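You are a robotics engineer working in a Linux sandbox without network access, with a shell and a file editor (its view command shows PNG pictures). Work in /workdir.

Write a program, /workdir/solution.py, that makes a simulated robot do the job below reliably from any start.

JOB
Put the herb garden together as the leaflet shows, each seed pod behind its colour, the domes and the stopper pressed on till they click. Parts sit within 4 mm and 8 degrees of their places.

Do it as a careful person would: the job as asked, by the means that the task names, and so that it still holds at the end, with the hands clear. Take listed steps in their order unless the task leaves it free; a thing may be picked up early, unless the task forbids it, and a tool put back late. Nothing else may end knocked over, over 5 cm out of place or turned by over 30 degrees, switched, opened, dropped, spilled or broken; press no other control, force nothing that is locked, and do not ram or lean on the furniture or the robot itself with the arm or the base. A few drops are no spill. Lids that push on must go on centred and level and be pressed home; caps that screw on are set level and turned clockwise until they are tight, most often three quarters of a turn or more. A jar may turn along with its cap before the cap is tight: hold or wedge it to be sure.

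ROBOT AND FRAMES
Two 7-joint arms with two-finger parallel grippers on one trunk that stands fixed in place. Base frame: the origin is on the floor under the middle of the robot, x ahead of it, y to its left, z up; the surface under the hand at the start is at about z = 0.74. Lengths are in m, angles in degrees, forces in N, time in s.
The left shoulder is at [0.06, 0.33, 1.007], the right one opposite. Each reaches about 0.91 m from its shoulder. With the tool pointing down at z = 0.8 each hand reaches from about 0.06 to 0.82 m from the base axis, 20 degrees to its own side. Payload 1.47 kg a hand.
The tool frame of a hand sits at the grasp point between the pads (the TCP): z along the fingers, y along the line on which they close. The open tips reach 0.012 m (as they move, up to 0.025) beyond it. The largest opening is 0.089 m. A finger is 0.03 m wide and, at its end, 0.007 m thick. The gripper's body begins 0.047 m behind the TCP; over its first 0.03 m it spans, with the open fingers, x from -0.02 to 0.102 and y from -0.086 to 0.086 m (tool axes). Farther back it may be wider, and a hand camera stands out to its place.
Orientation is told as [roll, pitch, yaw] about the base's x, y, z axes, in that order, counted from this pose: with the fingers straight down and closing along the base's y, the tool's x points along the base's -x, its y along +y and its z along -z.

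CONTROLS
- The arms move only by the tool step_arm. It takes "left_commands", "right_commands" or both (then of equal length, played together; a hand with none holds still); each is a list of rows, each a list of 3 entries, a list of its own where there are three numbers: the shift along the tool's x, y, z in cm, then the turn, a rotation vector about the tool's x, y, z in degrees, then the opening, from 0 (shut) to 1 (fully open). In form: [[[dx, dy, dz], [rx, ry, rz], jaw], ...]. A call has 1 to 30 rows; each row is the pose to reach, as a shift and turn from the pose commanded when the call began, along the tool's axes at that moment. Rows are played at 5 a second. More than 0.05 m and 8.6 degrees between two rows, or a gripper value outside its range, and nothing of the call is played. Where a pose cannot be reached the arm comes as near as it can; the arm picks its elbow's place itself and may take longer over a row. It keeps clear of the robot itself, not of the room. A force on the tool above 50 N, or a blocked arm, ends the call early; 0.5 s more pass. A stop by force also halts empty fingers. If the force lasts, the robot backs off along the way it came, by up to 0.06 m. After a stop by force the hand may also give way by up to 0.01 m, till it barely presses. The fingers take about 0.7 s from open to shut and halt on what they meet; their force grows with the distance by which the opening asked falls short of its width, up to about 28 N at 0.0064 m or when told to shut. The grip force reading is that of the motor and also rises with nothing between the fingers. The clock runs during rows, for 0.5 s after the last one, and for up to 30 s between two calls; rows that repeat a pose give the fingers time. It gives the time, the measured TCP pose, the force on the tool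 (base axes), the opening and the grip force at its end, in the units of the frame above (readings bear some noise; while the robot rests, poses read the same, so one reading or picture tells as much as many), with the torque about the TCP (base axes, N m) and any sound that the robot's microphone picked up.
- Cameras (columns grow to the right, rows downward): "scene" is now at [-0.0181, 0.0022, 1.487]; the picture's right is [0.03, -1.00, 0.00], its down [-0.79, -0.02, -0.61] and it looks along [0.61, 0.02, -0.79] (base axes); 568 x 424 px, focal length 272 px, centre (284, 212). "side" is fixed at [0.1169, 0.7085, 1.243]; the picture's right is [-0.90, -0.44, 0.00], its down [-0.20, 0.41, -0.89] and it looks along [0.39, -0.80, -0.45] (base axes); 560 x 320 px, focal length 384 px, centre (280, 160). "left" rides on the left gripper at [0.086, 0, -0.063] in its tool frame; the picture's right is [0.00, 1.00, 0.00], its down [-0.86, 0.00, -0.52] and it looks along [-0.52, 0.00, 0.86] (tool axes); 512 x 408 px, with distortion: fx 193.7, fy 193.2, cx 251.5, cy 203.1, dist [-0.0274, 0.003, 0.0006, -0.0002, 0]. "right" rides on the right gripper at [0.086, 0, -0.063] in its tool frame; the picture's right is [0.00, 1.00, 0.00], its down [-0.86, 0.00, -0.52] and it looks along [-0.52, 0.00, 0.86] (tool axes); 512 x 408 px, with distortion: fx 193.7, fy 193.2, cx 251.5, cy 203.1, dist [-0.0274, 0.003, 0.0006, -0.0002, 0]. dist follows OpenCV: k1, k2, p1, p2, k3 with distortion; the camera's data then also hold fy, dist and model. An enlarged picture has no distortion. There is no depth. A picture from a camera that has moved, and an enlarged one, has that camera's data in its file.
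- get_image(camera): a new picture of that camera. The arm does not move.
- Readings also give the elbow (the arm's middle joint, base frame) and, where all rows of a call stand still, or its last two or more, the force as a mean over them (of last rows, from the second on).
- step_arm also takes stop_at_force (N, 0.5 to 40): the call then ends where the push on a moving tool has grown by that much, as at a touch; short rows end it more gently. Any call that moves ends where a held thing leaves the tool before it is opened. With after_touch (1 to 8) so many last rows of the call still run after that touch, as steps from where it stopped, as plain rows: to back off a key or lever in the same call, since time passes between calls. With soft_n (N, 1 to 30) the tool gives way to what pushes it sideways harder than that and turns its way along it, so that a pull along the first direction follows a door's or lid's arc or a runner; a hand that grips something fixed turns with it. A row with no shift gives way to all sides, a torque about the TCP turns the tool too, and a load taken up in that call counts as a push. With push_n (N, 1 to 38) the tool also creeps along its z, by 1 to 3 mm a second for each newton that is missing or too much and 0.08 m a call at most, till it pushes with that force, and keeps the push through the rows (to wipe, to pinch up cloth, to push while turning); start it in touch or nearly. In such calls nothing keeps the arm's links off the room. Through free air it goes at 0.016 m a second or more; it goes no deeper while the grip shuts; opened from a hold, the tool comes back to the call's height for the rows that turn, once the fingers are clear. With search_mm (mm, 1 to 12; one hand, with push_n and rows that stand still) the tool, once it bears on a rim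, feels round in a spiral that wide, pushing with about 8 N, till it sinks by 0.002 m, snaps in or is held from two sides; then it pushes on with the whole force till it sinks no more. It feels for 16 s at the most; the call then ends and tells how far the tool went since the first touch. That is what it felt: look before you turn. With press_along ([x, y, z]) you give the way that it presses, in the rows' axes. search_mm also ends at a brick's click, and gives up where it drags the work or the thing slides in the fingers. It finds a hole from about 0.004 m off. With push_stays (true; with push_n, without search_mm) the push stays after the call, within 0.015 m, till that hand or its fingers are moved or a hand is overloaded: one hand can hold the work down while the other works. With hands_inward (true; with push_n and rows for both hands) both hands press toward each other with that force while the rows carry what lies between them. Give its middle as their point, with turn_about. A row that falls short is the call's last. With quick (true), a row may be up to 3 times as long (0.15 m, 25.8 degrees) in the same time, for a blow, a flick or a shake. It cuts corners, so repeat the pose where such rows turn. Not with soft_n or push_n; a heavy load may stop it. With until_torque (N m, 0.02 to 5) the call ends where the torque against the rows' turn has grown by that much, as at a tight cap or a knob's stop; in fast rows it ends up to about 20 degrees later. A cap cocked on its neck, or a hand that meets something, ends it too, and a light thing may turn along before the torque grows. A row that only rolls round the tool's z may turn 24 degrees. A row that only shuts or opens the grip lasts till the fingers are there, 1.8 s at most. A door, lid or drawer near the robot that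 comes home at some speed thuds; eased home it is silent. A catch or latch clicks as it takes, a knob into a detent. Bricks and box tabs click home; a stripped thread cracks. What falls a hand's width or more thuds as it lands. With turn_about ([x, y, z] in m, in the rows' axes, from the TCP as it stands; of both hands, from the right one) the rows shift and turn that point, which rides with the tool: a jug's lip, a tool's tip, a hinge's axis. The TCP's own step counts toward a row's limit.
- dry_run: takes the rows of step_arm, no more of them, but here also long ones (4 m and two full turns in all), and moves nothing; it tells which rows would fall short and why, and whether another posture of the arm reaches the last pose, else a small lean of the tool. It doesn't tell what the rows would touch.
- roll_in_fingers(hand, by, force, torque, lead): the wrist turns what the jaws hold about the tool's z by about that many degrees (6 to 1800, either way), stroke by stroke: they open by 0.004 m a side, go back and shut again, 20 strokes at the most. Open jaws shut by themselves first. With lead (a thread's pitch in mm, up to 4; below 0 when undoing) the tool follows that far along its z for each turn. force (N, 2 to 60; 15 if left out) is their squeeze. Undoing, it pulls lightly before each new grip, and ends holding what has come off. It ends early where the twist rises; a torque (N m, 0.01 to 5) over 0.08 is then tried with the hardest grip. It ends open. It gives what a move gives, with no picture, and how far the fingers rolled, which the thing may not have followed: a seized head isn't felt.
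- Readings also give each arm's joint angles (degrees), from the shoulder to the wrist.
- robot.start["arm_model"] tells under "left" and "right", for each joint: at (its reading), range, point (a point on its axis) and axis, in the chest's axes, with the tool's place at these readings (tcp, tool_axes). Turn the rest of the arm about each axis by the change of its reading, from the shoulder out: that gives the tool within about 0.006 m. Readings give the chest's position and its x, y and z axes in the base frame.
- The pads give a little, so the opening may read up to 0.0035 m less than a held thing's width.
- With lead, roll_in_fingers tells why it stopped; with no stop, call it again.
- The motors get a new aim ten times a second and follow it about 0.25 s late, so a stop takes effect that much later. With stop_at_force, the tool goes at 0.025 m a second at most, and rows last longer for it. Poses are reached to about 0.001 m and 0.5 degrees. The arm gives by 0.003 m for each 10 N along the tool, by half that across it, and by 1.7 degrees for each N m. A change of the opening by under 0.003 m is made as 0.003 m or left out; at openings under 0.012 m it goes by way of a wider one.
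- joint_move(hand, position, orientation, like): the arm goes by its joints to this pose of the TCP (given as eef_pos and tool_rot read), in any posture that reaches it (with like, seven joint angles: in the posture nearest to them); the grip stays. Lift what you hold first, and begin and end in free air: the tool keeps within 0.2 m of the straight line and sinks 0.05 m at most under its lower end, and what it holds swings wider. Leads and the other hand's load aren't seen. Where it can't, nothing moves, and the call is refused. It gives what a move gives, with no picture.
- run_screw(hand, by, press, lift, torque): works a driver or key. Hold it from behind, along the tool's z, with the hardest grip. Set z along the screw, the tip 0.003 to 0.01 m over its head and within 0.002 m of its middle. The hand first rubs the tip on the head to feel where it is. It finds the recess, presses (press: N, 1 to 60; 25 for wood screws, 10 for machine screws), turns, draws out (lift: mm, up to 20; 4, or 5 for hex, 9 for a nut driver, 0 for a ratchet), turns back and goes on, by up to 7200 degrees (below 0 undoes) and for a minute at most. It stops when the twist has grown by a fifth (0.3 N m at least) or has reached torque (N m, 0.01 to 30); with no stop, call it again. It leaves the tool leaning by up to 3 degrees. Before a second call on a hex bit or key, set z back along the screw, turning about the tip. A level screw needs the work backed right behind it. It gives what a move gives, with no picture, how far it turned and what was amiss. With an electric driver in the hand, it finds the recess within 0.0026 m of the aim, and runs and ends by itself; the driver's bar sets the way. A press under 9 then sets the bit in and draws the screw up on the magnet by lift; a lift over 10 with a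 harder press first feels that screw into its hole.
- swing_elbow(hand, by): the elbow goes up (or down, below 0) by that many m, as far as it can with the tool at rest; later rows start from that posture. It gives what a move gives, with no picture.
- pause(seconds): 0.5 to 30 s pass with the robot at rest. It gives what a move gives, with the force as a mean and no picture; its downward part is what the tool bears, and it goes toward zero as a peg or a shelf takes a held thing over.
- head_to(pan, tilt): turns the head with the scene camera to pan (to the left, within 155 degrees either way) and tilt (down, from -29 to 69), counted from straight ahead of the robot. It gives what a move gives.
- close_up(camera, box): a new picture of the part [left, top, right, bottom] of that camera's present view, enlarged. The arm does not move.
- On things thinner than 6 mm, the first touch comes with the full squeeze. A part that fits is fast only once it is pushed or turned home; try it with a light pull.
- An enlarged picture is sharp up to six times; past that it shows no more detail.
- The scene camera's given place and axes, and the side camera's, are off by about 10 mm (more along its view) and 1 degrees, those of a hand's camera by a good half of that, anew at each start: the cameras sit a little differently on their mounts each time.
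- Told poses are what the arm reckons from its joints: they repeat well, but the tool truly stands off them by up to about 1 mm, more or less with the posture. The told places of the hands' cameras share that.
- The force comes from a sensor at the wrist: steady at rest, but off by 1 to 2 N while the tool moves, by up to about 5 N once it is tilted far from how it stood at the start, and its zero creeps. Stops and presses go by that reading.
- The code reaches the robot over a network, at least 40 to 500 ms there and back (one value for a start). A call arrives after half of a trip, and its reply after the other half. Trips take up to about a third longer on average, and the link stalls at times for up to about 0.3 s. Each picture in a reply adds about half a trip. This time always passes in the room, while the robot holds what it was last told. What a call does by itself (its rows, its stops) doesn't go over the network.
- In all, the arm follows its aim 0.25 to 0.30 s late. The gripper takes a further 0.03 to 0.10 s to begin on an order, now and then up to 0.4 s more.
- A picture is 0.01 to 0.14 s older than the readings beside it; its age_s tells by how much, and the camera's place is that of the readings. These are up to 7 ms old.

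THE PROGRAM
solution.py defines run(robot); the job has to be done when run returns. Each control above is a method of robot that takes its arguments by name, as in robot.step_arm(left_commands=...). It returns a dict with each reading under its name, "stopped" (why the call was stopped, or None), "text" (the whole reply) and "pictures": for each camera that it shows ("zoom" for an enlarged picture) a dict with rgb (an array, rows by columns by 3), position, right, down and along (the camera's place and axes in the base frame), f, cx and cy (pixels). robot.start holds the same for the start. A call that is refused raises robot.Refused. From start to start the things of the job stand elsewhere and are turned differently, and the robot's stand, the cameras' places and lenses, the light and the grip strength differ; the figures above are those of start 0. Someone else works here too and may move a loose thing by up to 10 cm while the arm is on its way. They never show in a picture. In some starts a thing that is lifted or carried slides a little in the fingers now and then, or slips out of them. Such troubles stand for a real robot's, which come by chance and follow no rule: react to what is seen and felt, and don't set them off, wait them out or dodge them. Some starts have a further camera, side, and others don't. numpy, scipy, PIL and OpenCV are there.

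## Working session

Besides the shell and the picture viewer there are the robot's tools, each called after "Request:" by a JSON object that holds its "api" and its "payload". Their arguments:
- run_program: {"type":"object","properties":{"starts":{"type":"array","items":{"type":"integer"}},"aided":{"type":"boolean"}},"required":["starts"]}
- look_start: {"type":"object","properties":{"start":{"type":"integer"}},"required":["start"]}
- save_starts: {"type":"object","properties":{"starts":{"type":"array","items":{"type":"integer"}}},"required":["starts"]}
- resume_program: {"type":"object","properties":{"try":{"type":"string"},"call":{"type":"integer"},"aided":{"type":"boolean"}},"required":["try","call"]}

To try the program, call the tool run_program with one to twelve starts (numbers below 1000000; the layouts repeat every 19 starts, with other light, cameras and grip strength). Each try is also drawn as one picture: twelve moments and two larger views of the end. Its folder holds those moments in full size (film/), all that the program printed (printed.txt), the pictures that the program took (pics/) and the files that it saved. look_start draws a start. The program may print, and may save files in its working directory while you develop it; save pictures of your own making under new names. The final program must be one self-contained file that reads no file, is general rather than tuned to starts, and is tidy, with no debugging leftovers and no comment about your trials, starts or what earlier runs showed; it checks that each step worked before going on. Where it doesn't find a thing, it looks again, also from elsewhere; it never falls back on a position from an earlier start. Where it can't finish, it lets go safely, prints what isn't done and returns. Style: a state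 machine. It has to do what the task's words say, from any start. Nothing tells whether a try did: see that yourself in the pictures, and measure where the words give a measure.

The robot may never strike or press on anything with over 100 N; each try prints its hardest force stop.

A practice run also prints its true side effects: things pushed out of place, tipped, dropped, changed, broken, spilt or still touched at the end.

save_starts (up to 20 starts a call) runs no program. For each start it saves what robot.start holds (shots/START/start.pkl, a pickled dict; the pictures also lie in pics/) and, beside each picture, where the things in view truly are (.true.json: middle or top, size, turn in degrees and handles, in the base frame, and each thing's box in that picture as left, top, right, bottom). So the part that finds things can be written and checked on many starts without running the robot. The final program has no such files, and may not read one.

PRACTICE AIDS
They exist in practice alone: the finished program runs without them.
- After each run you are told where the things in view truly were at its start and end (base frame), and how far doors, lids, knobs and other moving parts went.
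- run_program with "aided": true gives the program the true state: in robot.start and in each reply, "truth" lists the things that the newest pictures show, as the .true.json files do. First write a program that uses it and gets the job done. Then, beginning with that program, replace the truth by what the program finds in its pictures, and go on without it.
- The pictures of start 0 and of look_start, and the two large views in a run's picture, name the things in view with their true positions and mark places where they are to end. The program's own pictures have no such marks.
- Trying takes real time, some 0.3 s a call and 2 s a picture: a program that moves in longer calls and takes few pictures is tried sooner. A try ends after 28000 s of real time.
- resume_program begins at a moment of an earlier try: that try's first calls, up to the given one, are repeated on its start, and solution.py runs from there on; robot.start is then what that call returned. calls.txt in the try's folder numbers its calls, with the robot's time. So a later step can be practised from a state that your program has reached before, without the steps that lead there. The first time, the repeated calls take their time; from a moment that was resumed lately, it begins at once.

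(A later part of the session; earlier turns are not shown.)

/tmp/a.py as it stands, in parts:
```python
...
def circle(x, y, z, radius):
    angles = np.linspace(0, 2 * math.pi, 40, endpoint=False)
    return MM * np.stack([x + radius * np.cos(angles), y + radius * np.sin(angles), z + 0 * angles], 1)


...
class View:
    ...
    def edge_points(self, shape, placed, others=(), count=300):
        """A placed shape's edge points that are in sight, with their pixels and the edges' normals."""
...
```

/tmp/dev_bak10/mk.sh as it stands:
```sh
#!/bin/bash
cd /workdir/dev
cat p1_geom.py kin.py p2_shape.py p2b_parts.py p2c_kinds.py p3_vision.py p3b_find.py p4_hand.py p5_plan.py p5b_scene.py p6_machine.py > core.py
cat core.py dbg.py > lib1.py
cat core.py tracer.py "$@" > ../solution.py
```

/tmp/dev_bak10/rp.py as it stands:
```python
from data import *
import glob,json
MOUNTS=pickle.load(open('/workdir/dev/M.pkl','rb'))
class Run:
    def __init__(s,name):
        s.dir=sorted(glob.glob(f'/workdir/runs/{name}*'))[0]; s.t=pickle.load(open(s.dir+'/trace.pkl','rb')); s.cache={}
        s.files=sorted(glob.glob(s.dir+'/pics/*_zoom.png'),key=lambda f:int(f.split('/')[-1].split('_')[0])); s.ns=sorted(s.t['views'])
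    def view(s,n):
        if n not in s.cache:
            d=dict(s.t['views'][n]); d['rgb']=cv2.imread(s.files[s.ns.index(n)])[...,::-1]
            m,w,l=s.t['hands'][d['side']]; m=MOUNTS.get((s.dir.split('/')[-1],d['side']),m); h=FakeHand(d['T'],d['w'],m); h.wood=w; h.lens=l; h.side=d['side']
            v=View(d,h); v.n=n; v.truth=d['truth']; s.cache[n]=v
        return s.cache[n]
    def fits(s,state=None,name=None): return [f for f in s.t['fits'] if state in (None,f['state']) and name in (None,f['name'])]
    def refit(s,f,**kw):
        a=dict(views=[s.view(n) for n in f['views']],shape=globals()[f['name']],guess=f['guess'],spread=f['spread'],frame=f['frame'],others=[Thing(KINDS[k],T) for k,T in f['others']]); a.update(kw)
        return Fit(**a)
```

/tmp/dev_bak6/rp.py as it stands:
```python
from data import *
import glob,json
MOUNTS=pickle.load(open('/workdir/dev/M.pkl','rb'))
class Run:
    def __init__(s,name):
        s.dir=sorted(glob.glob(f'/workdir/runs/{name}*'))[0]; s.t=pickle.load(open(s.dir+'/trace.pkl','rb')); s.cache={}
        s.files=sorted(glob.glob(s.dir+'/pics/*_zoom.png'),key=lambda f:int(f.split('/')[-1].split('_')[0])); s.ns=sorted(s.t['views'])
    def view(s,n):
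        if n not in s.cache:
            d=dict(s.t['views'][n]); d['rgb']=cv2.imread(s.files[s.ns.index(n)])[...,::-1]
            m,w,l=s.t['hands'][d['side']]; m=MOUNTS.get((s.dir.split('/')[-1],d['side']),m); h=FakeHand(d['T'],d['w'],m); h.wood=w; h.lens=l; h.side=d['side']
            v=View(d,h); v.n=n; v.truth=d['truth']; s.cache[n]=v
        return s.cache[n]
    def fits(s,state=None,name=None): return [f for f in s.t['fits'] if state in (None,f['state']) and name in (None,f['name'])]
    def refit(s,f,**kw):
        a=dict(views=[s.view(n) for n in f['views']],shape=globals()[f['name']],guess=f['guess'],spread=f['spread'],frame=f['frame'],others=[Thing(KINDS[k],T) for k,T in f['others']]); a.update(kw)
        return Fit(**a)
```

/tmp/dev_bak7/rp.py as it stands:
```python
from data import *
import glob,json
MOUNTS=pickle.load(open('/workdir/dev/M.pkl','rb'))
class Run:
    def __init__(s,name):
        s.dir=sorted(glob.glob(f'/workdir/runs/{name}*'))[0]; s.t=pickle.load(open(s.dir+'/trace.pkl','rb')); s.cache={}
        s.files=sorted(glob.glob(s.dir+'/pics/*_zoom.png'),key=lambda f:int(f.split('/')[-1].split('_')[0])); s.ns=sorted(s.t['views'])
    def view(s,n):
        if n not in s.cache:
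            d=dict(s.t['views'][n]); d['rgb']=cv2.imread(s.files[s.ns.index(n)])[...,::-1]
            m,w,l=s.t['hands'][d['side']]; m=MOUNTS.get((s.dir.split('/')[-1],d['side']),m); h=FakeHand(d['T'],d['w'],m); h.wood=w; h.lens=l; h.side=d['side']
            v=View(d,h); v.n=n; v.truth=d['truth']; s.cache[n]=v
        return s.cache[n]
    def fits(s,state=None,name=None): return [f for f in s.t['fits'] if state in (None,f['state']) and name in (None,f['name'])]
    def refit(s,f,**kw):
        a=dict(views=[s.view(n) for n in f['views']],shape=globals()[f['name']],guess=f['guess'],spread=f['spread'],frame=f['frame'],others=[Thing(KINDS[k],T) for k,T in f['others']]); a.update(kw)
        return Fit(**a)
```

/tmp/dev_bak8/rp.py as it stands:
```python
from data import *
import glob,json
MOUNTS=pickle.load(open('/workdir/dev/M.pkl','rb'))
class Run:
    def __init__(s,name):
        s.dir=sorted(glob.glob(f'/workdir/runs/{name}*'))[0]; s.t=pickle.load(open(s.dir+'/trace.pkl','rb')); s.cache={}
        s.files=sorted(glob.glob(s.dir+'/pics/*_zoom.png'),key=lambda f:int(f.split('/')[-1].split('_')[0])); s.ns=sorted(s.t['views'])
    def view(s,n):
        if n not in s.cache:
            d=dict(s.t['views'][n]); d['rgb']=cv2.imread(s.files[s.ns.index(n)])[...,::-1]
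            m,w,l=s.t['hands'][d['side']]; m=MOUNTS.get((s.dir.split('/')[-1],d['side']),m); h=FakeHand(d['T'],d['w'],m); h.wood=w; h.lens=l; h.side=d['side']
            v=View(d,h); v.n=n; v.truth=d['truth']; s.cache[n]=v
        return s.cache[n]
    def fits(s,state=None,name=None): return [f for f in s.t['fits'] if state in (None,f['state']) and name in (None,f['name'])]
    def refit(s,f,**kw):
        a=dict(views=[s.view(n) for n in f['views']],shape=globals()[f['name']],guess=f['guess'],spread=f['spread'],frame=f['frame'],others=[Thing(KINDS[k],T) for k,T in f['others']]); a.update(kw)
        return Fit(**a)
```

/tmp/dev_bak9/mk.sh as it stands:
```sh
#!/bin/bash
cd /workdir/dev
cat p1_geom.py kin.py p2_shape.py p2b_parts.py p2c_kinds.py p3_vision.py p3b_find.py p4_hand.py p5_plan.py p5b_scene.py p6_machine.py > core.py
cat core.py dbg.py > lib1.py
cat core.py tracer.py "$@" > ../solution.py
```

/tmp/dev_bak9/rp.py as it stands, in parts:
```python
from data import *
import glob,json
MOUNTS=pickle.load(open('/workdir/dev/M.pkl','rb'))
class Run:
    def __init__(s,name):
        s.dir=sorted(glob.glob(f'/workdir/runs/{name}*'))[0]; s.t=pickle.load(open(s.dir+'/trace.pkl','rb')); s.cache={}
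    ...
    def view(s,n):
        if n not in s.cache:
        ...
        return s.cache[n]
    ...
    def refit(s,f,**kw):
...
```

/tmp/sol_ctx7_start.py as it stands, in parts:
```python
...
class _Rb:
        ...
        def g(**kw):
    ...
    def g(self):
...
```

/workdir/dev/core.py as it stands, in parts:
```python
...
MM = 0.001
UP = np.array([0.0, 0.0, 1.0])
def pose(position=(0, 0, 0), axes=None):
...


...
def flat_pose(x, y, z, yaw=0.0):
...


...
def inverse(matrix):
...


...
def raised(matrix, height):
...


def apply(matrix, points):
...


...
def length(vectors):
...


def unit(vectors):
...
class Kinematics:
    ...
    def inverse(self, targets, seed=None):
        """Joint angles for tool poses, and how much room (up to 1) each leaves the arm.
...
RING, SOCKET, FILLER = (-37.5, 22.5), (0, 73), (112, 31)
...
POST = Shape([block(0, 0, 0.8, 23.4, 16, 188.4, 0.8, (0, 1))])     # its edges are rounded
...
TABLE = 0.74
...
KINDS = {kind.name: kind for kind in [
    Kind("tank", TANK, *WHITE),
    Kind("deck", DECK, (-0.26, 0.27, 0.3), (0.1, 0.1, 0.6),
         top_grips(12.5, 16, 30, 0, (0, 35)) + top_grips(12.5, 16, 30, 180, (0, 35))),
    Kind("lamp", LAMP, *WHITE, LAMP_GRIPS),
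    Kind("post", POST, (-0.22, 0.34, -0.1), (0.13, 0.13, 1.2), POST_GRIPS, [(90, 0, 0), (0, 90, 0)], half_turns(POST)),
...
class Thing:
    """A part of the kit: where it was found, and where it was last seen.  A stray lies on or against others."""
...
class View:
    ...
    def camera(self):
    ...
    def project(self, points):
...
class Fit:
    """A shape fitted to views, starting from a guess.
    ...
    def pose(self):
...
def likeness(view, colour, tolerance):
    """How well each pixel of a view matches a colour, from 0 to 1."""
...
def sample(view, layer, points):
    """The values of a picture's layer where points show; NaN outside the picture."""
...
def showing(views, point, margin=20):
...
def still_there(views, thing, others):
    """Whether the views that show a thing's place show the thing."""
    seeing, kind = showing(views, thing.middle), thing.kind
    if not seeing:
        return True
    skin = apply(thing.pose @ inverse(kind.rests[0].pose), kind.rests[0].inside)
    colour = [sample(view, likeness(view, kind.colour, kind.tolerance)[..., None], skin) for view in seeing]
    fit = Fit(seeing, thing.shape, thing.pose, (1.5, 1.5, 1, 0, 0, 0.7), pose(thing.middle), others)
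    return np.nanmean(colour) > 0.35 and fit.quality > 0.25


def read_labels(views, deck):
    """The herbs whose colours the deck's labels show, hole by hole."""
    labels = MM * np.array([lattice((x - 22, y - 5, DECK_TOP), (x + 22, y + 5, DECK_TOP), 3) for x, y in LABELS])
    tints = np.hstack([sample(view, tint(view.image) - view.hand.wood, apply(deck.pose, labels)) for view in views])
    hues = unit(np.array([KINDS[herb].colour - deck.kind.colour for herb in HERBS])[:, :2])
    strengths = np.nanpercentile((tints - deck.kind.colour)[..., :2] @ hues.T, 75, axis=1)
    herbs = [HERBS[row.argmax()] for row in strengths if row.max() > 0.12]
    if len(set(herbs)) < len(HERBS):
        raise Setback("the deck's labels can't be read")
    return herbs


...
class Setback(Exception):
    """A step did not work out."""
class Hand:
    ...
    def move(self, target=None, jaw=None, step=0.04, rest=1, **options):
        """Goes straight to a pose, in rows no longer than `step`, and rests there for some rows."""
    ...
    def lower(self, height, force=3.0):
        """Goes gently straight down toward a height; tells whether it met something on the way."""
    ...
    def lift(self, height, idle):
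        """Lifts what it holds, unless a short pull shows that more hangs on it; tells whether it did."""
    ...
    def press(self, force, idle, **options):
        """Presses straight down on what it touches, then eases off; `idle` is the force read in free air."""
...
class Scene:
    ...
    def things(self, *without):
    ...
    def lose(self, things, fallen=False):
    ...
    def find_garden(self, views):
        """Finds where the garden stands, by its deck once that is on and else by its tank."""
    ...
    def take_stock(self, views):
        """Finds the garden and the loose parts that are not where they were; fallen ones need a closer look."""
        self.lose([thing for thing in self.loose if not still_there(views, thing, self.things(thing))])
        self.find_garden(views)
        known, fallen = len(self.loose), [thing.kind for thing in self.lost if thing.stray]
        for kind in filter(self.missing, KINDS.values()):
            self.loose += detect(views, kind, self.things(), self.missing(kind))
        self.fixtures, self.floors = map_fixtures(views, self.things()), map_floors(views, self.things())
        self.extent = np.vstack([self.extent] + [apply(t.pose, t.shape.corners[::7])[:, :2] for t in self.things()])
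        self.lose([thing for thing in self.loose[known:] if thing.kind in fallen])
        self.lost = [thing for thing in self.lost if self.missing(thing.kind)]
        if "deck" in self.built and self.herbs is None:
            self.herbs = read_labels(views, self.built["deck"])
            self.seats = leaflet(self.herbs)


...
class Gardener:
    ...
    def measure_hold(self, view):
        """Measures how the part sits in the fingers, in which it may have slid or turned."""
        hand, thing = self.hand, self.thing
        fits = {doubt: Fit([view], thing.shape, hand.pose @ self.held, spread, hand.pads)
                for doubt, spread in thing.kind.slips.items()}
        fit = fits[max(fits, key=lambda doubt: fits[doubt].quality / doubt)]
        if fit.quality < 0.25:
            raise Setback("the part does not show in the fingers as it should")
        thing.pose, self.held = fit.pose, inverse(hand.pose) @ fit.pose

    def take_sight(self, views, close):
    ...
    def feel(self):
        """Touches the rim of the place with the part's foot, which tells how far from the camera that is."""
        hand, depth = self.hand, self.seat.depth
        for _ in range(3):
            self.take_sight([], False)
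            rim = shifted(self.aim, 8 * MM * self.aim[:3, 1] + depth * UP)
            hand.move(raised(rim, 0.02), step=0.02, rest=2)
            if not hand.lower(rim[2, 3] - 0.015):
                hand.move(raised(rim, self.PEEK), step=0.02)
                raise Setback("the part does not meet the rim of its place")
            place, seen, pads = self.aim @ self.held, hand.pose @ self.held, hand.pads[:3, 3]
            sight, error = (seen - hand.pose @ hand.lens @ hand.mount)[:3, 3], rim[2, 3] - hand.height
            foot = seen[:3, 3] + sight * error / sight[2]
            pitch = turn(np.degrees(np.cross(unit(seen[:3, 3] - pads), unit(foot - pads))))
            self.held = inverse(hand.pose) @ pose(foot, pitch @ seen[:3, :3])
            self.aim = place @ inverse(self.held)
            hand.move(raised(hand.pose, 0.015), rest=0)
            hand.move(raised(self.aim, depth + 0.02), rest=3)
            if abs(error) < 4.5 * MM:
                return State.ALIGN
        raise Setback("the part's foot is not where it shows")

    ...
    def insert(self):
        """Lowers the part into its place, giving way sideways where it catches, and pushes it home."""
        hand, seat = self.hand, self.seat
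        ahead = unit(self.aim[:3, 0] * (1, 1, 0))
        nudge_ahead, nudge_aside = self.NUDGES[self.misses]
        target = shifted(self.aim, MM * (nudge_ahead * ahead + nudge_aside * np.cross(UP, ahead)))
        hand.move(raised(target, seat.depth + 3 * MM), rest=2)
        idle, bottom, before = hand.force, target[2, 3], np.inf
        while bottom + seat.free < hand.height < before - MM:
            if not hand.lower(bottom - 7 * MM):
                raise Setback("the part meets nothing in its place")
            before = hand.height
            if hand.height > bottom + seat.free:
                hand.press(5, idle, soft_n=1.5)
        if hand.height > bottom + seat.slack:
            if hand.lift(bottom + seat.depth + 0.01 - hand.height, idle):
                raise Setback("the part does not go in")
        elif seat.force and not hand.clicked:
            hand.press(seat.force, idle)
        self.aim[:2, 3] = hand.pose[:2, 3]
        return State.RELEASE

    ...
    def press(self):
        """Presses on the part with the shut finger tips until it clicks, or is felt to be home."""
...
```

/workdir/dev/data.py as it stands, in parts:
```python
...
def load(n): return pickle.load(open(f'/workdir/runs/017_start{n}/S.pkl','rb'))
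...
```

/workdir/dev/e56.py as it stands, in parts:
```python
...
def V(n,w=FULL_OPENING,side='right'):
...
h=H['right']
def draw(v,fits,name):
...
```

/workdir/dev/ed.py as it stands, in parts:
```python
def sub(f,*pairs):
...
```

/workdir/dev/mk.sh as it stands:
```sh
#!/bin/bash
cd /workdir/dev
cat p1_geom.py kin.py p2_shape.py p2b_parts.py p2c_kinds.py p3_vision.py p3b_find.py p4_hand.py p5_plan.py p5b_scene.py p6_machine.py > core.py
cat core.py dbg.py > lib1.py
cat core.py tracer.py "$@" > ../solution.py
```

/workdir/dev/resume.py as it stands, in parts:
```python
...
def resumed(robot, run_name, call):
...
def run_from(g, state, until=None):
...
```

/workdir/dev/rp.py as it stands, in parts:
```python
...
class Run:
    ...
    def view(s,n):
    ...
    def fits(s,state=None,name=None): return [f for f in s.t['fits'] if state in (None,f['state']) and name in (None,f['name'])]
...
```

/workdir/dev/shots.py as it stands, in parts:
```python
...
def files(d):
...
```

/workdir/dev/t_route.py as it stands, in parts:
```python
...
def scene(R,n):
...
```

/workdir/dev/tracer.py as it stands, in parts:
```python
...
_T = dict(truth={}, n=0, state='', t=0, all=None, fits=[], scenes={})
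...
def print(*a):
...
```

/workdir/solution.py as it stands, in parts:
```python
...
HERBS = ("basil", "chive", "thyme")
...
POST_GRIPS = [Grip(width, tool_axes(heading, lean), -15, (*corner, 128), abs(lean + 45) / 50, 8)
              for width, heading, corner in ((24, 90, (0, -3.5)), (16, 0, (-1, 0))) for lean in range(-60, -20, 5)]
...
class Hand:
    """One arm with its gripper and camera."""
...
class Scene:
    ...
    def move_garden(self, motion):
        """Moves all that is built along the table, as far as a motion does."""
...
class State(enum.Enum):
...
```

View /tmp/m.png

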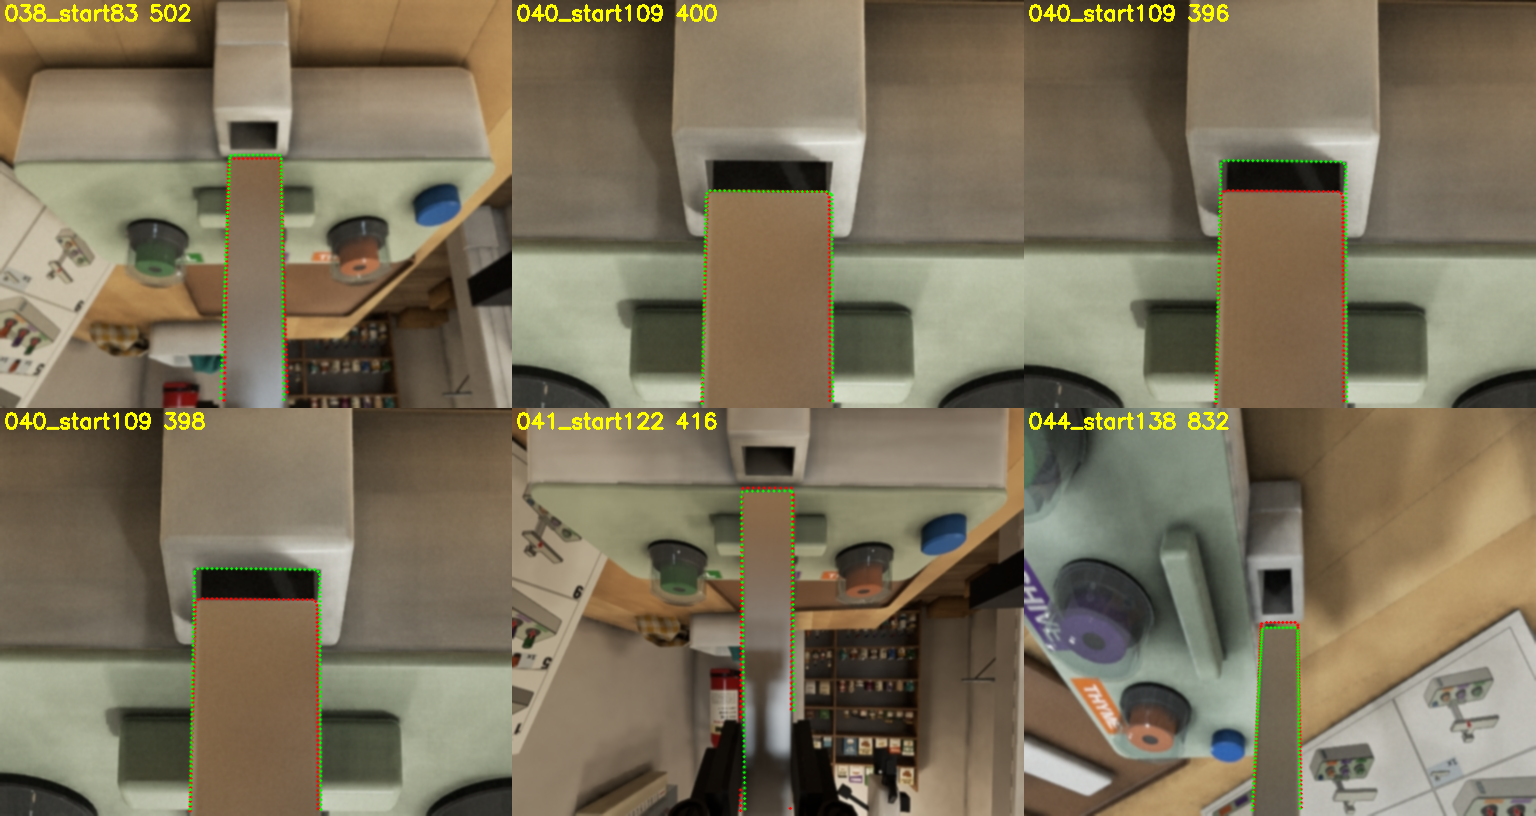

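```bash
cd /workdir/dev; grep -n "^def sample" -A14 core.py; grep -n "^def lattice" -A8 core.py; cat > e60.py <<'E'
from rp import *
import os
from multiprocessing import Pool
HS=np.arange(28,-22,-0.25)
def profile(view,placed):
    toward=apply(inverse(placed),view.camera[:3,3])[:2]; k=np.abs(toward).argmax()
    near=np.eye(3)[k]*np.sign(toward[k])*POST.corners[:,k].max(); across=np.eye(3)[1-k]
    pts=near+MM*(HS[:,None,None]*UP+np.linspace(-5,5,11)[:,None]*across)
    px=view.project(apply(placed,pts)); c=cv2.remap(view.image,px.astype(np.float32),None,cv2.INTER_LINEAR,borderMode=cv2.BORDER_REPLICATE)
    return c,length(px[0,5]-px[-1,5])/50
def one(f):
    d=f.split('/')[-2]; R=Run(d); t=R.t; out=[]
    fs=[x for x in t['fits'] if x['name']=='POST' and x['state'] in ('feel','align') and len(x['views'])==1 and x['spread'][0]==0]
    for a,b in zip(fs[::2],fs[1::2]):
        v=R.view(a['n']); eye=v.camera[:3,3]; g=a['guess'][:3,3]-eye
        dz=[( (x['pose'][:3,3]-eye)[2]*length(g[:2])/length((x['pose'][:3,3]-eye)[:2])-g[2])*1000 for x in (a,b)]
        out.append((d,a['n'],max(dz) if abs(dz[0]-dz[1])>1.2 else dz[0],v.noise,*profile(v,a['guess'])))
    return out
if __name__=='__main__':
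    with Pool(2) as p: D=sum(p.map(one,[f for f in sorted(glob.glob('/workdir/runs/0[34]*/trace.pkl')) if f.split('/')[-2][:3]>='036']),[])
    import e56
    held=pickle.load(open('/tmp/held168.pkl','rb'))
    for n in (382,387,390,393):
        v=e56.V(n,0.0239); D.append(('168',n,8.5,v.noise,*profile(v,e56.h.pose@held)))
    pickle.dump(D,open('/tmp/feet.pkl','wb')); print(len(D))
E
python3 e60.py; cat > e61.py <<'E'
import pickle,numpy as np
D=pickle.load(open('/tmp/feet.pkl','rb')); HS=np.arange(28,-22,-0.25); rows=[]
for d,n,dz,noise,c,sc in D:
    p=np.log(c.mean(1)+10); s=np.linalg.norm(p[8:]-p[:-8],axis=1); hs=HS[4:-4]
    at=s[np.abs(hs-dz)<1.5].max(); inside=s[hs>dz+4].max()
    rows.append((at/inside,at,inside,d,n,dz,sc))
rows.sort()
for r in rows[:14]: print('%.1f at %.3f inside %.3f %s %d dz %.1f sc %.1f'%r)
A=np.array([r[1:3] for r in rows]); print(np.percentile(A[:,0],[0,1,5,25,50]),np.percentile(A[:,1],[50,75,95,99,100]))
for r in rows:
    if r[3]=='168': print('%.1f at %.3f inside %.3f %s %d dz %.1f sc %.1f'%r)
E
python3 e61.py
```

```text
762:def sample(view, layer, points):
763-    """The values of a picture's layer where points show; NaN outside the picture."""
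764-    pixels = view.project(points)
765-    column, row = np.moveaxis(np.clip(pixels.round(), 0, view.size - 1).astype(int), -1, 0)
766-    return np.where(view.contains(pixels, 0)[..., None], layer[row, column], np.nan)
767-
768-
769-def best_sample(views, layers, points):
770-    """The highest value that any view's layer has where points show; NaN where none shows them."""
771-    return np.fmax.reduce([sample(view, layer[..., None], points)[..., 0] for view, layer in zip(views, layers)])
772-
773-
774-def bareness(view):
775-    """How well each pixel matches the table's wood or the trays."""
776-    return np.maximum(likeness(view, *WOOD), likeness(view, *TRAY))
350:def lattice(low, high, spacing):
351-    """Points all over the faces of a box."""
352-    lines = [np.linspace(a, b, 2 + int((b - a) / spacing)) for a, b in zip(low, high)]
353-    points = np.stack(np.meshgrid(*lines), -1).reshape(-1, 3)
354-    return points[((points == low) | (points == high)).any(1)]
355-
356-
357-class Rest:
358-    """One way for a shape to rest on a level surface, with points on it and points just beside it."""
224
4.4 at 0.135 inside 0.031 046_start138 465 dz 2.4 sc 2.1
5.2 at 0.247 inside 0.048 041_start117 375 dz 1.1 sc 1.9
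6.1 at 0.338 inside 0.056 036_start51 430 dz -0.7 sc 2.2
7.0 at 0.263 inside 0.037 039_start102 379 dz 1.9 sc 1.9
7.4 at 0.262 inside 0.035 037_start64 373 dz 3.4 sc 1.9
8.2 at 0.226 inside 0.028 041_start121 401 dz 3.1 sc 1.9
8.4 at 0.362 inside 0.043 038_start78 445 dz 2.5 sc 1.9
8.8 at 0.764 inside 0.087 039_start106 417 dz -1.1 sc 1.8
8.8 at 0.346 inside 0.039 038_start83 497 dz 0.6 sc 1.9
9.0 at 0.325 inside 0.036 039_start107 402 dz 2.4 sc 2.1
9.0 at 0.282 inside 0.031 039_start103 416 dz -1.0 sc 2.2
9.4 at 1.085 inside 0.116 041_start118 398 dz -1.9 sc 1.9
9.7 at 0.224 inside 0.023 040_start111 381 dz 1.6 sc 2.1
12.5 at 0.716 inside 0.057 038_start85 726 dz -0.1 sc 1.9
[0.13535517 0.22909818 0.3023559  0.92101501 1.56254613] [0.03774089 0.05316411 0.09570506 0.11377078 0.13331969]
20.0 at 0.294 inside 0.015 168 387 dz 8.5 sc 2.1
24.4 at 1.595 inside 0.065 168 390 dz 8.5 sc 5.0
25.3 at 1.635 inside 0.065 168 393 dz 8.5 sc 5.0
33.1 at 0.535 inside 0.016 168 382 dz 8.5 sc 2.1
```

```bash
cd /workdir/dev; cat > e62.py <<'E'
from e56 import *
q=[]
for f in sorted(glob.glob('/workdir/runs/0[34]*/trace.pkl')):
    if f.split('/')[-2][:3]<'036': continue
    t=pickle.load(open(f,'rb')); q+=[(x['name'],x['q']) for x in t['fits'] if x['state']=='check'][::2]
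for k in sorted({a for a,_ in q}): print(k,np.sort([b for a,b in q if a==k])[:8],np.median([b for a,b in q if a==k]).round(2))
v=V(416,0.032); held=pickle.load(open('/tmp/held168.pkl','rb')); P=raised(h.pose,-0.07)@held; print(P[:3,3],h.pose[:3,3])
tank=flat_pose(0.539-0.0012,0.056+0.0137,TABLE,-175); print(apply(tank,MM*np.array([*SOCKET,30])))
ims=[]
for sp in ((1.5,1.5,1,1.5,1.5,1),(4,4,5,7,7,3)):
    f=Fit([v],POST,P,sp,pose(P[:3,3])); print(f.quality,f.change); ims.append(draw(v,[(POST,f.pose)],'416'))
R=Run('040_start109'); f=R.fits('check','POST')[0]; ims.append(draw(R.view(405),[(POST,f['pose'])],'109'))
cv2.imwrite('/tmp/m.png',np.hstack([cv2.resize(i,(512,408)) for i in ims]))
E
python3 e62.py; sed -n '/^def find_stray/,/^def still_there/p' core.py; grep -n "^def showing" -A8 core.py
```

```text
BASKET [0.52 0.55 0.56 0.56 0.56 0.56 0.57 0.57] 0.64
DECK [0.31 0.71 0.74 0.74 0.74 0.75 0.75 0.75] 0.81
DOME [0.48 0.49 0.5  0.5  0.51 0.52 0.52 0.52] 0.64
FILTER [0.53 0.6  0.61 0.61 0.61 0.62 0.63 0.63] 0.71
LAMP [0.68 0.71 0.71 0.73 0.74 0.74 0.74 0.75] 0.79
POD [0.55 0.58 0.59 0.59 0.6  0.6  0.6  0.61] 0.71
POST [0.59 0.59 0.6  0.61 0.61 0.63 0.64 0.64] 0.7
STOPPER [0.62 0.64 0.66 0.67 0.68 0.68 0.68 0.69] 0.75
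[0.54 0.   0.76] [ 0.55 -0.07  0.94]
[ 0.54 -0.    0.77]
0.5013092177226864 [-1.18 -0.57 -0.02  1.4  -0.57 -0.14]
0.5562024506932592 [-1.26  2.43 -6.65  7.98 -0.18 -0.14]
def find_stray(views, lost, known):
    """The things (one at most) that are like a lost one and lie at or near its last place, in whatever pose."""
    kind, shape, fits = lost.kind, lost.shape, []
    blob = Blob(views, kind, lost.middle, known)
    guesses = [lost.pose, *blob.guesses(45)]
    for spread in ((4, 4, 4, 10, 10, 5), (4, 4, 4, 6, 6, 3), (2, 2, 2, 4, 4, 2)):
        frames = [guess @ pose(shape.middle) for guess in guesses]
        fits = [Fit(showing(views, frame[:3, 3], 0), shape, guess, spread, frame, known)
                for guess, frame in zip(guesses, frames)]
        fits.sort(key=lambda fit: -fit.quality * math.sqrt(blob.fill(fit.pose[None])[0]))
        guesses = [fit.pose for fit in fits[:4]] + [fits[0].pose @ flip for flip in half_turns(shape)[:3]]
    return [Thing(kind, fit.pose, stray=True) for fit in fits[:1] if fit.quality > 0.33]


def still_there(views, thing, others):
827:def showing(views, point, margin=20):
828-    return [view for view in views if view.contains(view.project(point), margin)]
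829-
830-
831-def detect(views, kind, known, count, floor=TRAY_FLOOR, unsure=1.5, least=0.14):
832-    """Up to `count` things of a kind, besides the known things, that rest within about `unsure` mm of a height."""
833-    layers = colour_layers(views, kind, known)
834-    rated = []
835-    for rank, rest in enumerate(kind.rests):
```

View /tmp/m.png

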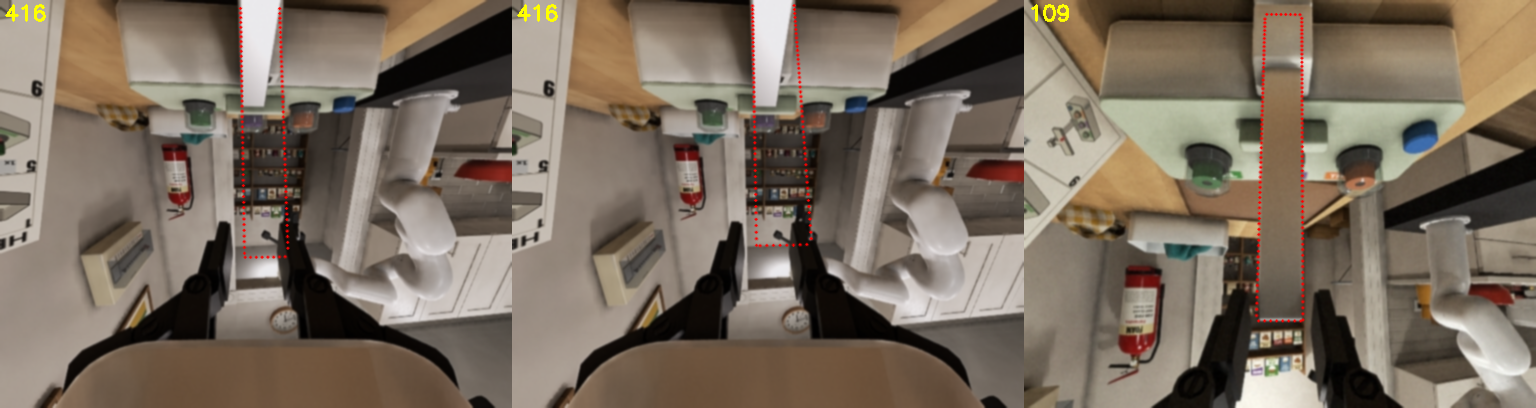

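```bash
cd /workdir/dev; cat ed.py; grep -n "def still_there" p*.py; python3 - <<'E'
from ed import sub
sub('p3b_find.py','''def read_labels(views, deck):''','''def end_at_foot(view, placed):
    """The post's pose, slid along its axis if need be, so that it ends at the first edge across its smooth face."""
    facing = unit(apply(inverse(placed), view.camera[:3, 3]) * (1, 1, 0)).round()
    heights = MM * np.arange(28, -22, -0.5)
    line = facing * POST.corners.max(0) + MM * np.arange(-4, 5)[:, None] * np.cross(facing, UP) + MM * UP
    shades = np.log(sample(view, view.image, apply(placed, line + heights[:, None, None] * UP)).mean(1) + 10)
    steps = np.nan_to_num(shades[4:] - shades[:-4])
    steps = length(steps - ndimage.median_filter(steps, (25, 1)))
    first = np.argmax(steps > 0.11)
    slide = heights[first + steps[first:first + 6].argmax() + 2]
    return placed @ pose(slide * UP) if steps[first] > 0.11 and abs(slide) > 1.7 * MM else placed


def read_labels(views, deck):''')
sub('p6_machine.py','''        thing.pose, self.held = fit.pose, inverse(hand.pose) @ fit.pose
''','''        thing.pose = end_at_foot(view, fit.pose) if thing.shape is POST else fit.pose
        self.held = inverse(hand.pose) @ thing.pose
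''')
sub('p6_machine.py','''            hand.move(raised(rim, 0.02), step=0.02, rest=2)
''','''            hand.move(raised(rim, self.PEEK), step=0.02, rest=2)
''')
sub('p6_machine.py','''        idle, bottom, before = hand.force, target[2, 3], np.inf
        while bottom + seat.free < hand.height < before - MM:
            if not hand.lower(bottom - 7 * MM):
                raise Setback("the part meets nothing in its place")
            before = hand.height
            if hand.height > bottom + seat.free:
                hand.press(5, idle, soft_n=1.5)
        if hand.height > bottom + seat.slack:
            if hand.lift(bottom + seat.depth + 0.01 - hand.height, idle):
                raise Setback("the part does not go in")
''','''        idle, bottom = hand.force, target[2, 3]
        if not hand.lower(bottom - 7 * MM):
            raise Setback("the part meets nothing in its place")
        if hand.height > bottom + seat.free:
            hand.press(5, idle, soft_n=1.5)
        skidded = length((hand.pose - target)[:2, 3]) > 6 * MM
        if skidded or hand.height > bottom + seat.slack:
            if hand.lift(bottom + seat.depth + 0.01 - hand.height, idle):
                self.misses += skidded * len(self.NUDGES)     # it has turned in the fingers and needs a new hold
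                raise Setback("the part does not go in")
''')
sub('p5b_scene.py','''        self.find_garden(views)
        known,''','''        self.find_garden(views)
        post = self.built.get("post")
        if post and not still_there(views, post, self.things(post)):
            self.lose([self.built.pop("post")], fallen=True)
        known,''')
E
./mk.sh; cp core.py ../solution.py; awk 'length>120' core.py | wc -l
cat > e63.py <<'E'
from rp import *
import os
from multiprocessing import Pool
def one(f):
    d=f.split('/')[-2]; R=Run(d); t=R.t; out=[]
    fs=[x for x in t['fits'] if x['name']=='POST' and x['state'] in ('feel','align') and len(x['views'])==1 and x['spread'][0]==0]
    for a,b in zip(fs[::2],fs[1::2]):
        v=R.view(a['n']); r=[]
        for P in (a['pose'],b['pose'],a['pose']@pose(-0.009*UP),a['pose']@pose(0.009*UP)): r.append((inverse(P)@end_at_foot(v,P))[2,3]*1000)
        out.append((d,a['n'],r))
    return out
if __name__=='__main__':
    with Pool(2) as p: D=sum(p.map(one,[f for f in sorted(glob.glob('/workdir/runs/0[34]*/trace.pkl')) if f.split('/')[-2][:3]>='036']),[])
    for d,n,r in D:
        if abs(r[0])>0.01 or abs(r[1])>0.01 or abs(r[2]-9)>1.2 or abs(r[3]+9)>1.2: print(d,n,np.round(r,1))
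    A=np.array([r for _,_,r in D]); print(len(D),np.percentile(A[:,2]-9,[2,25,50,75,98]),np.percentile(A[:,3]+9,[2,25,50,75,98]))
    import e56
    held=pickle.load(open('/tmp/held168.pkl','rb'))
    for n in (382,387,390,393):
        v=e56.V(n,0.0239); P=e56.h.pose@held; print(n,(inverse(P)@end_at_foot(v,P))[2,3]*1000)
E
python3 e63.py
```

```text
def sub(f,*pairs):
    s=open(f).read()
    for a,b in zip(pairs[::2],pairs[1::2]):
        assert a in s,(f,a); s=s.replace(a,b)
    open(f,'w').write(s)
p3b_find.py:185:def still_there(views, thing, others):
0
036_start46 406 [  0.    0.    7.5 -10.5]
036_start67 419 [  0.    0.    7.5 -10.5]
037_start63 395 [ 0.   0.  27.  -9.5]
038_start81 537 [  0.    0.    7.5 -10.5]
038_start83 502 [ -2.   0.   7. -11.]
040_start109 396 [ 0.   6.   8.5 -9.5]
040_start109 398 [ 0.   6.   8.5 -9.5]
044_start138 832 [ 0.  -2.  10.5 -7.5]
220 [-1.  -0.5 -0.5  0.   0.5] [-1.  -0.5 -0.5 -0.   0.5]
382 7.500000000000062
387 7.500000000000062
390 8.000000000000007
393 7.499999999999951
```

```bash
cd /workdir/dev; cat > e64.py <<'E'
from rp import *
ims=[]
for d,n in (('037_start63',395),('038_start83',502),('044_start138',832)):
    R=Run(d); fs=[f for f in R.t['fits'] if f['n']==n and f['name']=='POST']; v=R.view(n); c=v.project(apply(fs[0]['pose'],(0,0,0.008)))
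    raw=cv2.imread(R.files[R.ns.index(n)]); K=5; M=np.array([[K,0,250-K*c[0]],[0,K,200-K*c[1]]],float); im=cv2.warpAffine(raw,M,(500,400),flags=cv2.INTER_CUBIC)
    for P,col in zip([fs[0]['pose'],fs[1]['pose'],end_at_foot(v,fs[0]['pose'])],((0,0,255),(0,255,0),(255,255,0))):
        for p in v.edge_points(POST,P,(),200)[1]: cv2.circle(im,tuple(int(x) for x in M@[*p,1]),2,col,-1)
    cv2.putText(im,f'{d} {n}',(4,20),0,0.7,(0,255,255),2); ims.append(im)
cv2.imwrite('/tmp/m.png',np.hstack(ims))
E
python3 e64.py
```

```text
(no output)
```

View /tmp/m.png

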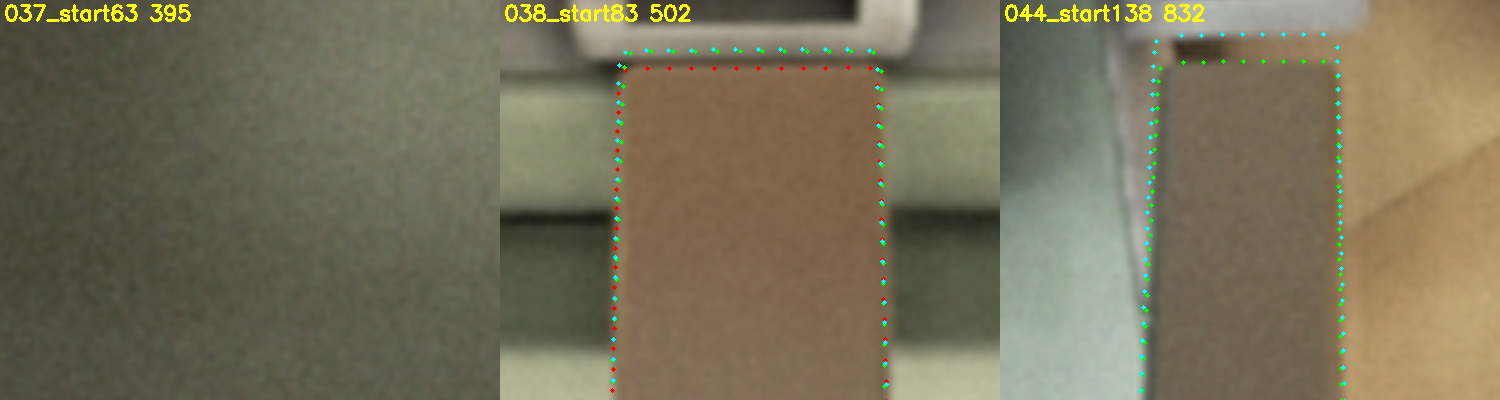

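```bash
cd /workdir/dev; python3 - <<'E'
from ed import sub
sub('p3b_find.py','''    steps = length(steps - ndimage.median_filter(steps, (25, 1)))
    first = np.argmax(steps > 0.11)
    slide = heights[first + steps[first:first + 6].argmax() + 2]
    return placed @ pose(slide * UP) if steps[first] > 0.11 and abs(slide) > 1.7 * MM else placed
''','''    steps = length(steps - ndimage.median_filter(steps, (25, 1), mode="nearest"))
    edges = heights[2:-3][steps[:-1] > np.maximum(steps[1:], 0.11)]
    return placed @ pose(edges[0] * UP) if len(edges) and abs(edges[0]) > 2.2 * MM else placed
''','''* np.cross(facing, UP) + MM * UP''','''* np.cross(facing, UP) + 0.5 * MM * UP''')
E
./mk.sh; cp core.py ../solution.py; sed -i 's/abs(r\[2\]-9)>1.2 or abs(r\[3\]+9)>1.2/abs(r[2]-9)>1.6 or abs(r[3]+9)>1.6/' e63.py; python3 e63.py
cat > e65.py <<'E'
from e56 import *
import e56
print([n for n in sorted(F) if 440<n<480])
tank=flat_pose(0.532-0.0005,0.106+0.0137,TABLE,-178)
post=Thing(KINDS['post'],tank@pose(MM*np.array([*SOCKET,30])))
def rate(views,thing,others):
    seeing,kind=showing(views,thing.middle),thing.kind
    if not seeing: return None
    skin=apply(thing.pose@inverse(kind.rests[0].pose),kind.rests[0].inside)
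    colour=[sample(view,likeness(view,kind.colour,kind.tolerance)[...,None],skin) for view in seeing]
    fit=Fit(seeing,thing.shape,thing.pose,(1.5,1.5,1,0,0,0.7),pose(thing.middle),others)
    return len(seeing),round(float(np.nanmean(colour)),2),round(fit.quality,2)
vs=[V(n) for n in (445,448,451,454)]+[V(n,side='left') for n in (459,462,465,468)]
print('168 toppled',rate(vs,post,[]))
for f in sorted(glob.glob('/workdir/runs/0[234]*/trace.pkl')):
    d=f.split('/')[-2]
    if d[:3]<'030': continue
    R=Run(d); t=R.t
    ks=[k for k,s in t['scenes'].items() if 'post' in s['built']]
    if not ks: continue
    ns=[n for n,v in t['views'].items() if n>min(ks) and v['state']=='survey']
    if not ns: continue
    groups=[[ns[0]]]
    for n in ns[1:]: (groups[-1].append(n) if n-groups[-1][-1]<7 else groups.append([n]))
    for g in groups[:3]:
        k=min([k for k in ks if k>=g[-1]],default=max(ks)); s=t['scenes'][k]
        th={k:Thing(KINDS[a],T) for k,(a,T) in s['built'].items()}; p=th.pop('post')
        print(d,g[0],rate([R.view(n) for n in g],p,list(th.values())))
E
python3 e65.py
```

```text
036_start67 414 [ 2.5  2.5 11.5 -6.5]
037_start62 390 [ 0.  0. 11. -7.]
037_start63 395 [ 0.  0. 11. -7.]
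037_start63 399 [ 0.  0. 11. -7.]
037_start64 378 [ 0.  0. 11. -7.]
039_start100 387 [ 0.  0. 11. -7.]
039_start104 402 [ 0.  0. 11. -7.]
039_start105 390 [ 0.  0. 11. -7.]
039_start106 417 [ 2.5  0.  11.5 -6.5]
040_start109 396 [ 0.   6.5  9.  -9. ]
040_start109 398 [ 0.   6.5  9.  -9. ]
041_start118 398 [ 3.5  3.5 12.5 -5.5]
041_start118 401 [ 0.  0. 11. -7.]
041_start118 403 [ 0.  0. 11. -7.]
041_start118 405 [ 0.  0. 11. -7.]
044_start138 832 [ 3.5  0.  12.5 -5.5]
044_start139 415 [ 0.  0. 11. -7.]
220 [-0.5  0.   0.   0.5  2. ] [-0.5 -0.   0.   0.5  2. ]
382 8.000000000000007
387 8.000000000000007
390 8.499999999999952
393 8.000000000000007
[445, 448, 451, 454, 459, 462, 465, 468, 473, 476]
168 toppled (4, 0.67, 0.3)
034_start5 759 (6, 0.6, 0.59)
035_start47 401 (3, 0.54, 0.74)
038_start74 823 (2, 0.47, 0.75)
038_start78 481 (2, 0.47, 0.76)
038_start81 566 (2, 0.54, 0.79)
038_start83 529 (2, 0.55, 0.78)
```

```bash
cd /workdir/dev; sed -i "s/(('037_start63',395),('038_start83',502),('044_start138',832))/(('036_start67',414),('039_start106',417),('041_start118',398))/" e64.py; python3 e64.py
```

```text
(no output)
```

View /tmp/m.png

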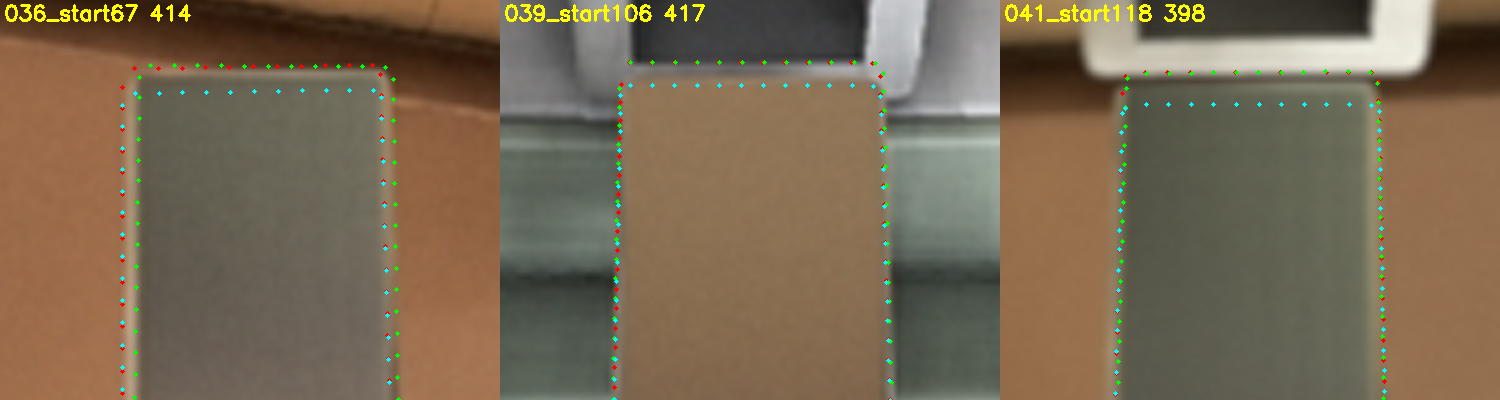

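```bash
cd /workdir/dev; python3 - <<'E'
from ed import sub
sub('p3b_find.py','''    return placed @ pose(edges[0] * UP) if len(edges) and abs(edges[0]) > 2.2 * MM else placed
''','''    if not len(edges) or abs(edges[0]) < 4 * MM:
        return placed
    return Fit([view], POST, placed @ pose(edges[0] * UP), (0, 0, 1, 0, 0, 0)).pose
''','''def still_there(views, thing, others):
    """Whether the views that show a thing's place show the thing."""''','''def still_there(views, thing, others, least=0.25):
    """Whether the views that show a thing's place show the thing, in a fit of at least some quality."""''',
'''> 0.35 and fit.quality > 0.25''','''> 0.35 and fit.quality > least''')
sub('p5b_scene.py','''post, self.things(post)):''','''post, self.things(post), 0.45):''')
E
./mk.sh; cp core.py ../solution.py; python3 e63.py; sed -n '/^def end_at_foot/,/^def read_labels/p' core.py; grep -n "post" core.py | sed -n 1,40p
```

```text
036_start67 419 [  0.    0.    6.8 -11.2]
039_start106 417 [ 0.   0.  10.9 -7.1]
040_start109 396 [ 0.   6.2  9.  -9. ]
040_start109 398 [ 0.   6.2  9.  -9. ]
041_start118 398 [ 0.   0.  11.7 -6.3]
044_start138 832 [ 0.   0.  12.5 -5.5]
220 [-0.02 -0.    0.    0.03  1.13] [-0.02 -0.    0.    0.03  1.13]
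382 7.76981694710055
387 7.826576721616796
390 7.903223205081966
393 7.695509801253331
def end_at_foot(view, placed):
    """The post's pose, slid along its axis if need be, so that it ends at the first edge across its smooth face."""
    facing = unit(apply(inverse(placed), view.camera[:3, 3]) * (1, 1, 0)).round()
    heights = MM * np.arange(28, -22, -0.5)
    line = facing * POST.corners.max(0) + MM * np.arange(-4, 5)[:, None] * np.cross(facing, UP) + 0.5 * MM * UP
    shades = np.log(sample(view, view.image, apply(placed, line + heights[:, None, None] * UP)).mean(1) + 10)
    steps = np.nan_to_num(shades[4:] - shades[:-4])
    steps = length(steps - ndimage.median_filter(steps, (25, 1), mode="nearest"))
    edges = heights[2:-3][steps[:-1] > np.maximum(steps[1:], 0.11)]
    if not len(edges) or abs(edges[0]) < 4 * MM:
        return placed
    return Fit([view], POST, placed @ pose(edges[0] * UP), (0, 0, 1, 0, 0, 0)).pose


def read_labels(views, deck):
5:baskets, seed pods behind their labels, domes, stopper, post, lamp) a hand takes the part, lines it up
139:        The posture is the nearest to `seed`, or else has the elbow up unless the wrist needs its help.
456:    Kind("post", POST, (-0.22, 0.34, -0.1), (0.13, 0.13, 1.2), POST_GRIPS, [(90, 0, 0), (0, 90, 0)], half_turns(POST)),
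528:        Seat("post", "post", (*SOCKET, 30), "tank", 40, 3.5, 30),
529:        Seat("lamp", "lamp", (*SOCKET, 193), "post", 27, 1, 10, gap=15)]
920:    """The post's pose, slid along its axis if need be, so that it ends at the first edge across its smooth face."""
1076:        """Goes to a pose by the joints, into the posture nearest to the given one, if need be in stages."""
1311:        post = self.built.get("post")
1312:        if post and not still_there(views, post, self.things(post), 0.45):
1313:            self.lose([self.built.pop("post")], fallen=True)
1477:        leans, turns = 0.7 * (seat.host == "post"), 0.8 * (not host.kind.round)
```

```bash
cd /workdir/dev
cat > x_168.py <<'E'

def setup168(robot, call):
    tr = pickle.load(open('/workdir/runs/040_start111/trace.pkl', 'rb'))
    k = min(k for k, s in tr['scenes'].items() if 'stopper' in s['built'])
    g = resumed(robot, '040_start111', k); _T['n'] = call
    st = pickle.load(open('/workdir/shots/168/start.pkl', 'rb'))
    class R0: start = st
    for h in g.hands:
        h.lens = Hand(R0, h.side).lens; h.focal, h.centre = Hand(R0, h.side).focal, Hand(R0, h.side).centre
        h.mount, h.wood = pickle.load(open('/workdir/dev/m168.pkl', 'rb'))[h.side]
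    g.hand = g.hands[1]
    g.scene.move_garden(flat_pose(0.5378, 0.0697, TABLE, -175) @ inverse(g.scene.built['tank'].pose))
    g.scene.herbs = HERBS
    return g
def show(robot):
    r = robot.get_image(camera='scene')
    print([(t['name'], t['centre'], t['tilt']) for t in r.get('truth', []) if t['name'] in ('lamp post', 'herb garden tank', 'grow lamp')])
def run(robot):
    global end_at_foot
    g = setup168(robot, 381 if MODE < 3 else 416); post = [t for t in g.scene.loose if t.kind.name == 'post'][0]
    if MODE < 3:
        g.seat, g.thing, g.held = g.scene.seats[-2], post, pickle.load(open('/tmp/held168.pkl', 'rb'))
        g.grip = min(POST_GRIPS, key=lambda k: np.abs(inverse(k.tool) - g.held)[:3].sum())
        g.hand.held_width, g.hand.jaw = g.hand.opening, 0
        g.aim = raised(g.hand.pose, -0.075); g.fitting = g.seat.pose @ min(post.kind.likes, key=lambda l: np.abs(g.scene.built['tank'].pose @ g.seat.pose @ l - g.aim @ g.held).sum())
        real = end_at_foot
        if MODE == 2: end_at_foot = lambda v, p: real(v, p) if g.setbacks else p
        run_from(g, State.FEEL, lambda g, s: s is State.CHOOSE and 'post' in g.scene.built)
    else:
        g.scene.loose.remove(post); g.scene.built['post'] = post; post.pose = g.scene.built['tank'].pose @ g.scene.seats[-2].pose
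        run_from(g, State.CHOOSE)
    show(robot)
E
echo "MODE = 1" > x_mode.py; ./mk.sh resume.py x_168.py x_mode.py; tail -3 ../solution.py
```

```text
        run_from(g, State.CHOOSE)
    show(robot)
MODE = 1
```

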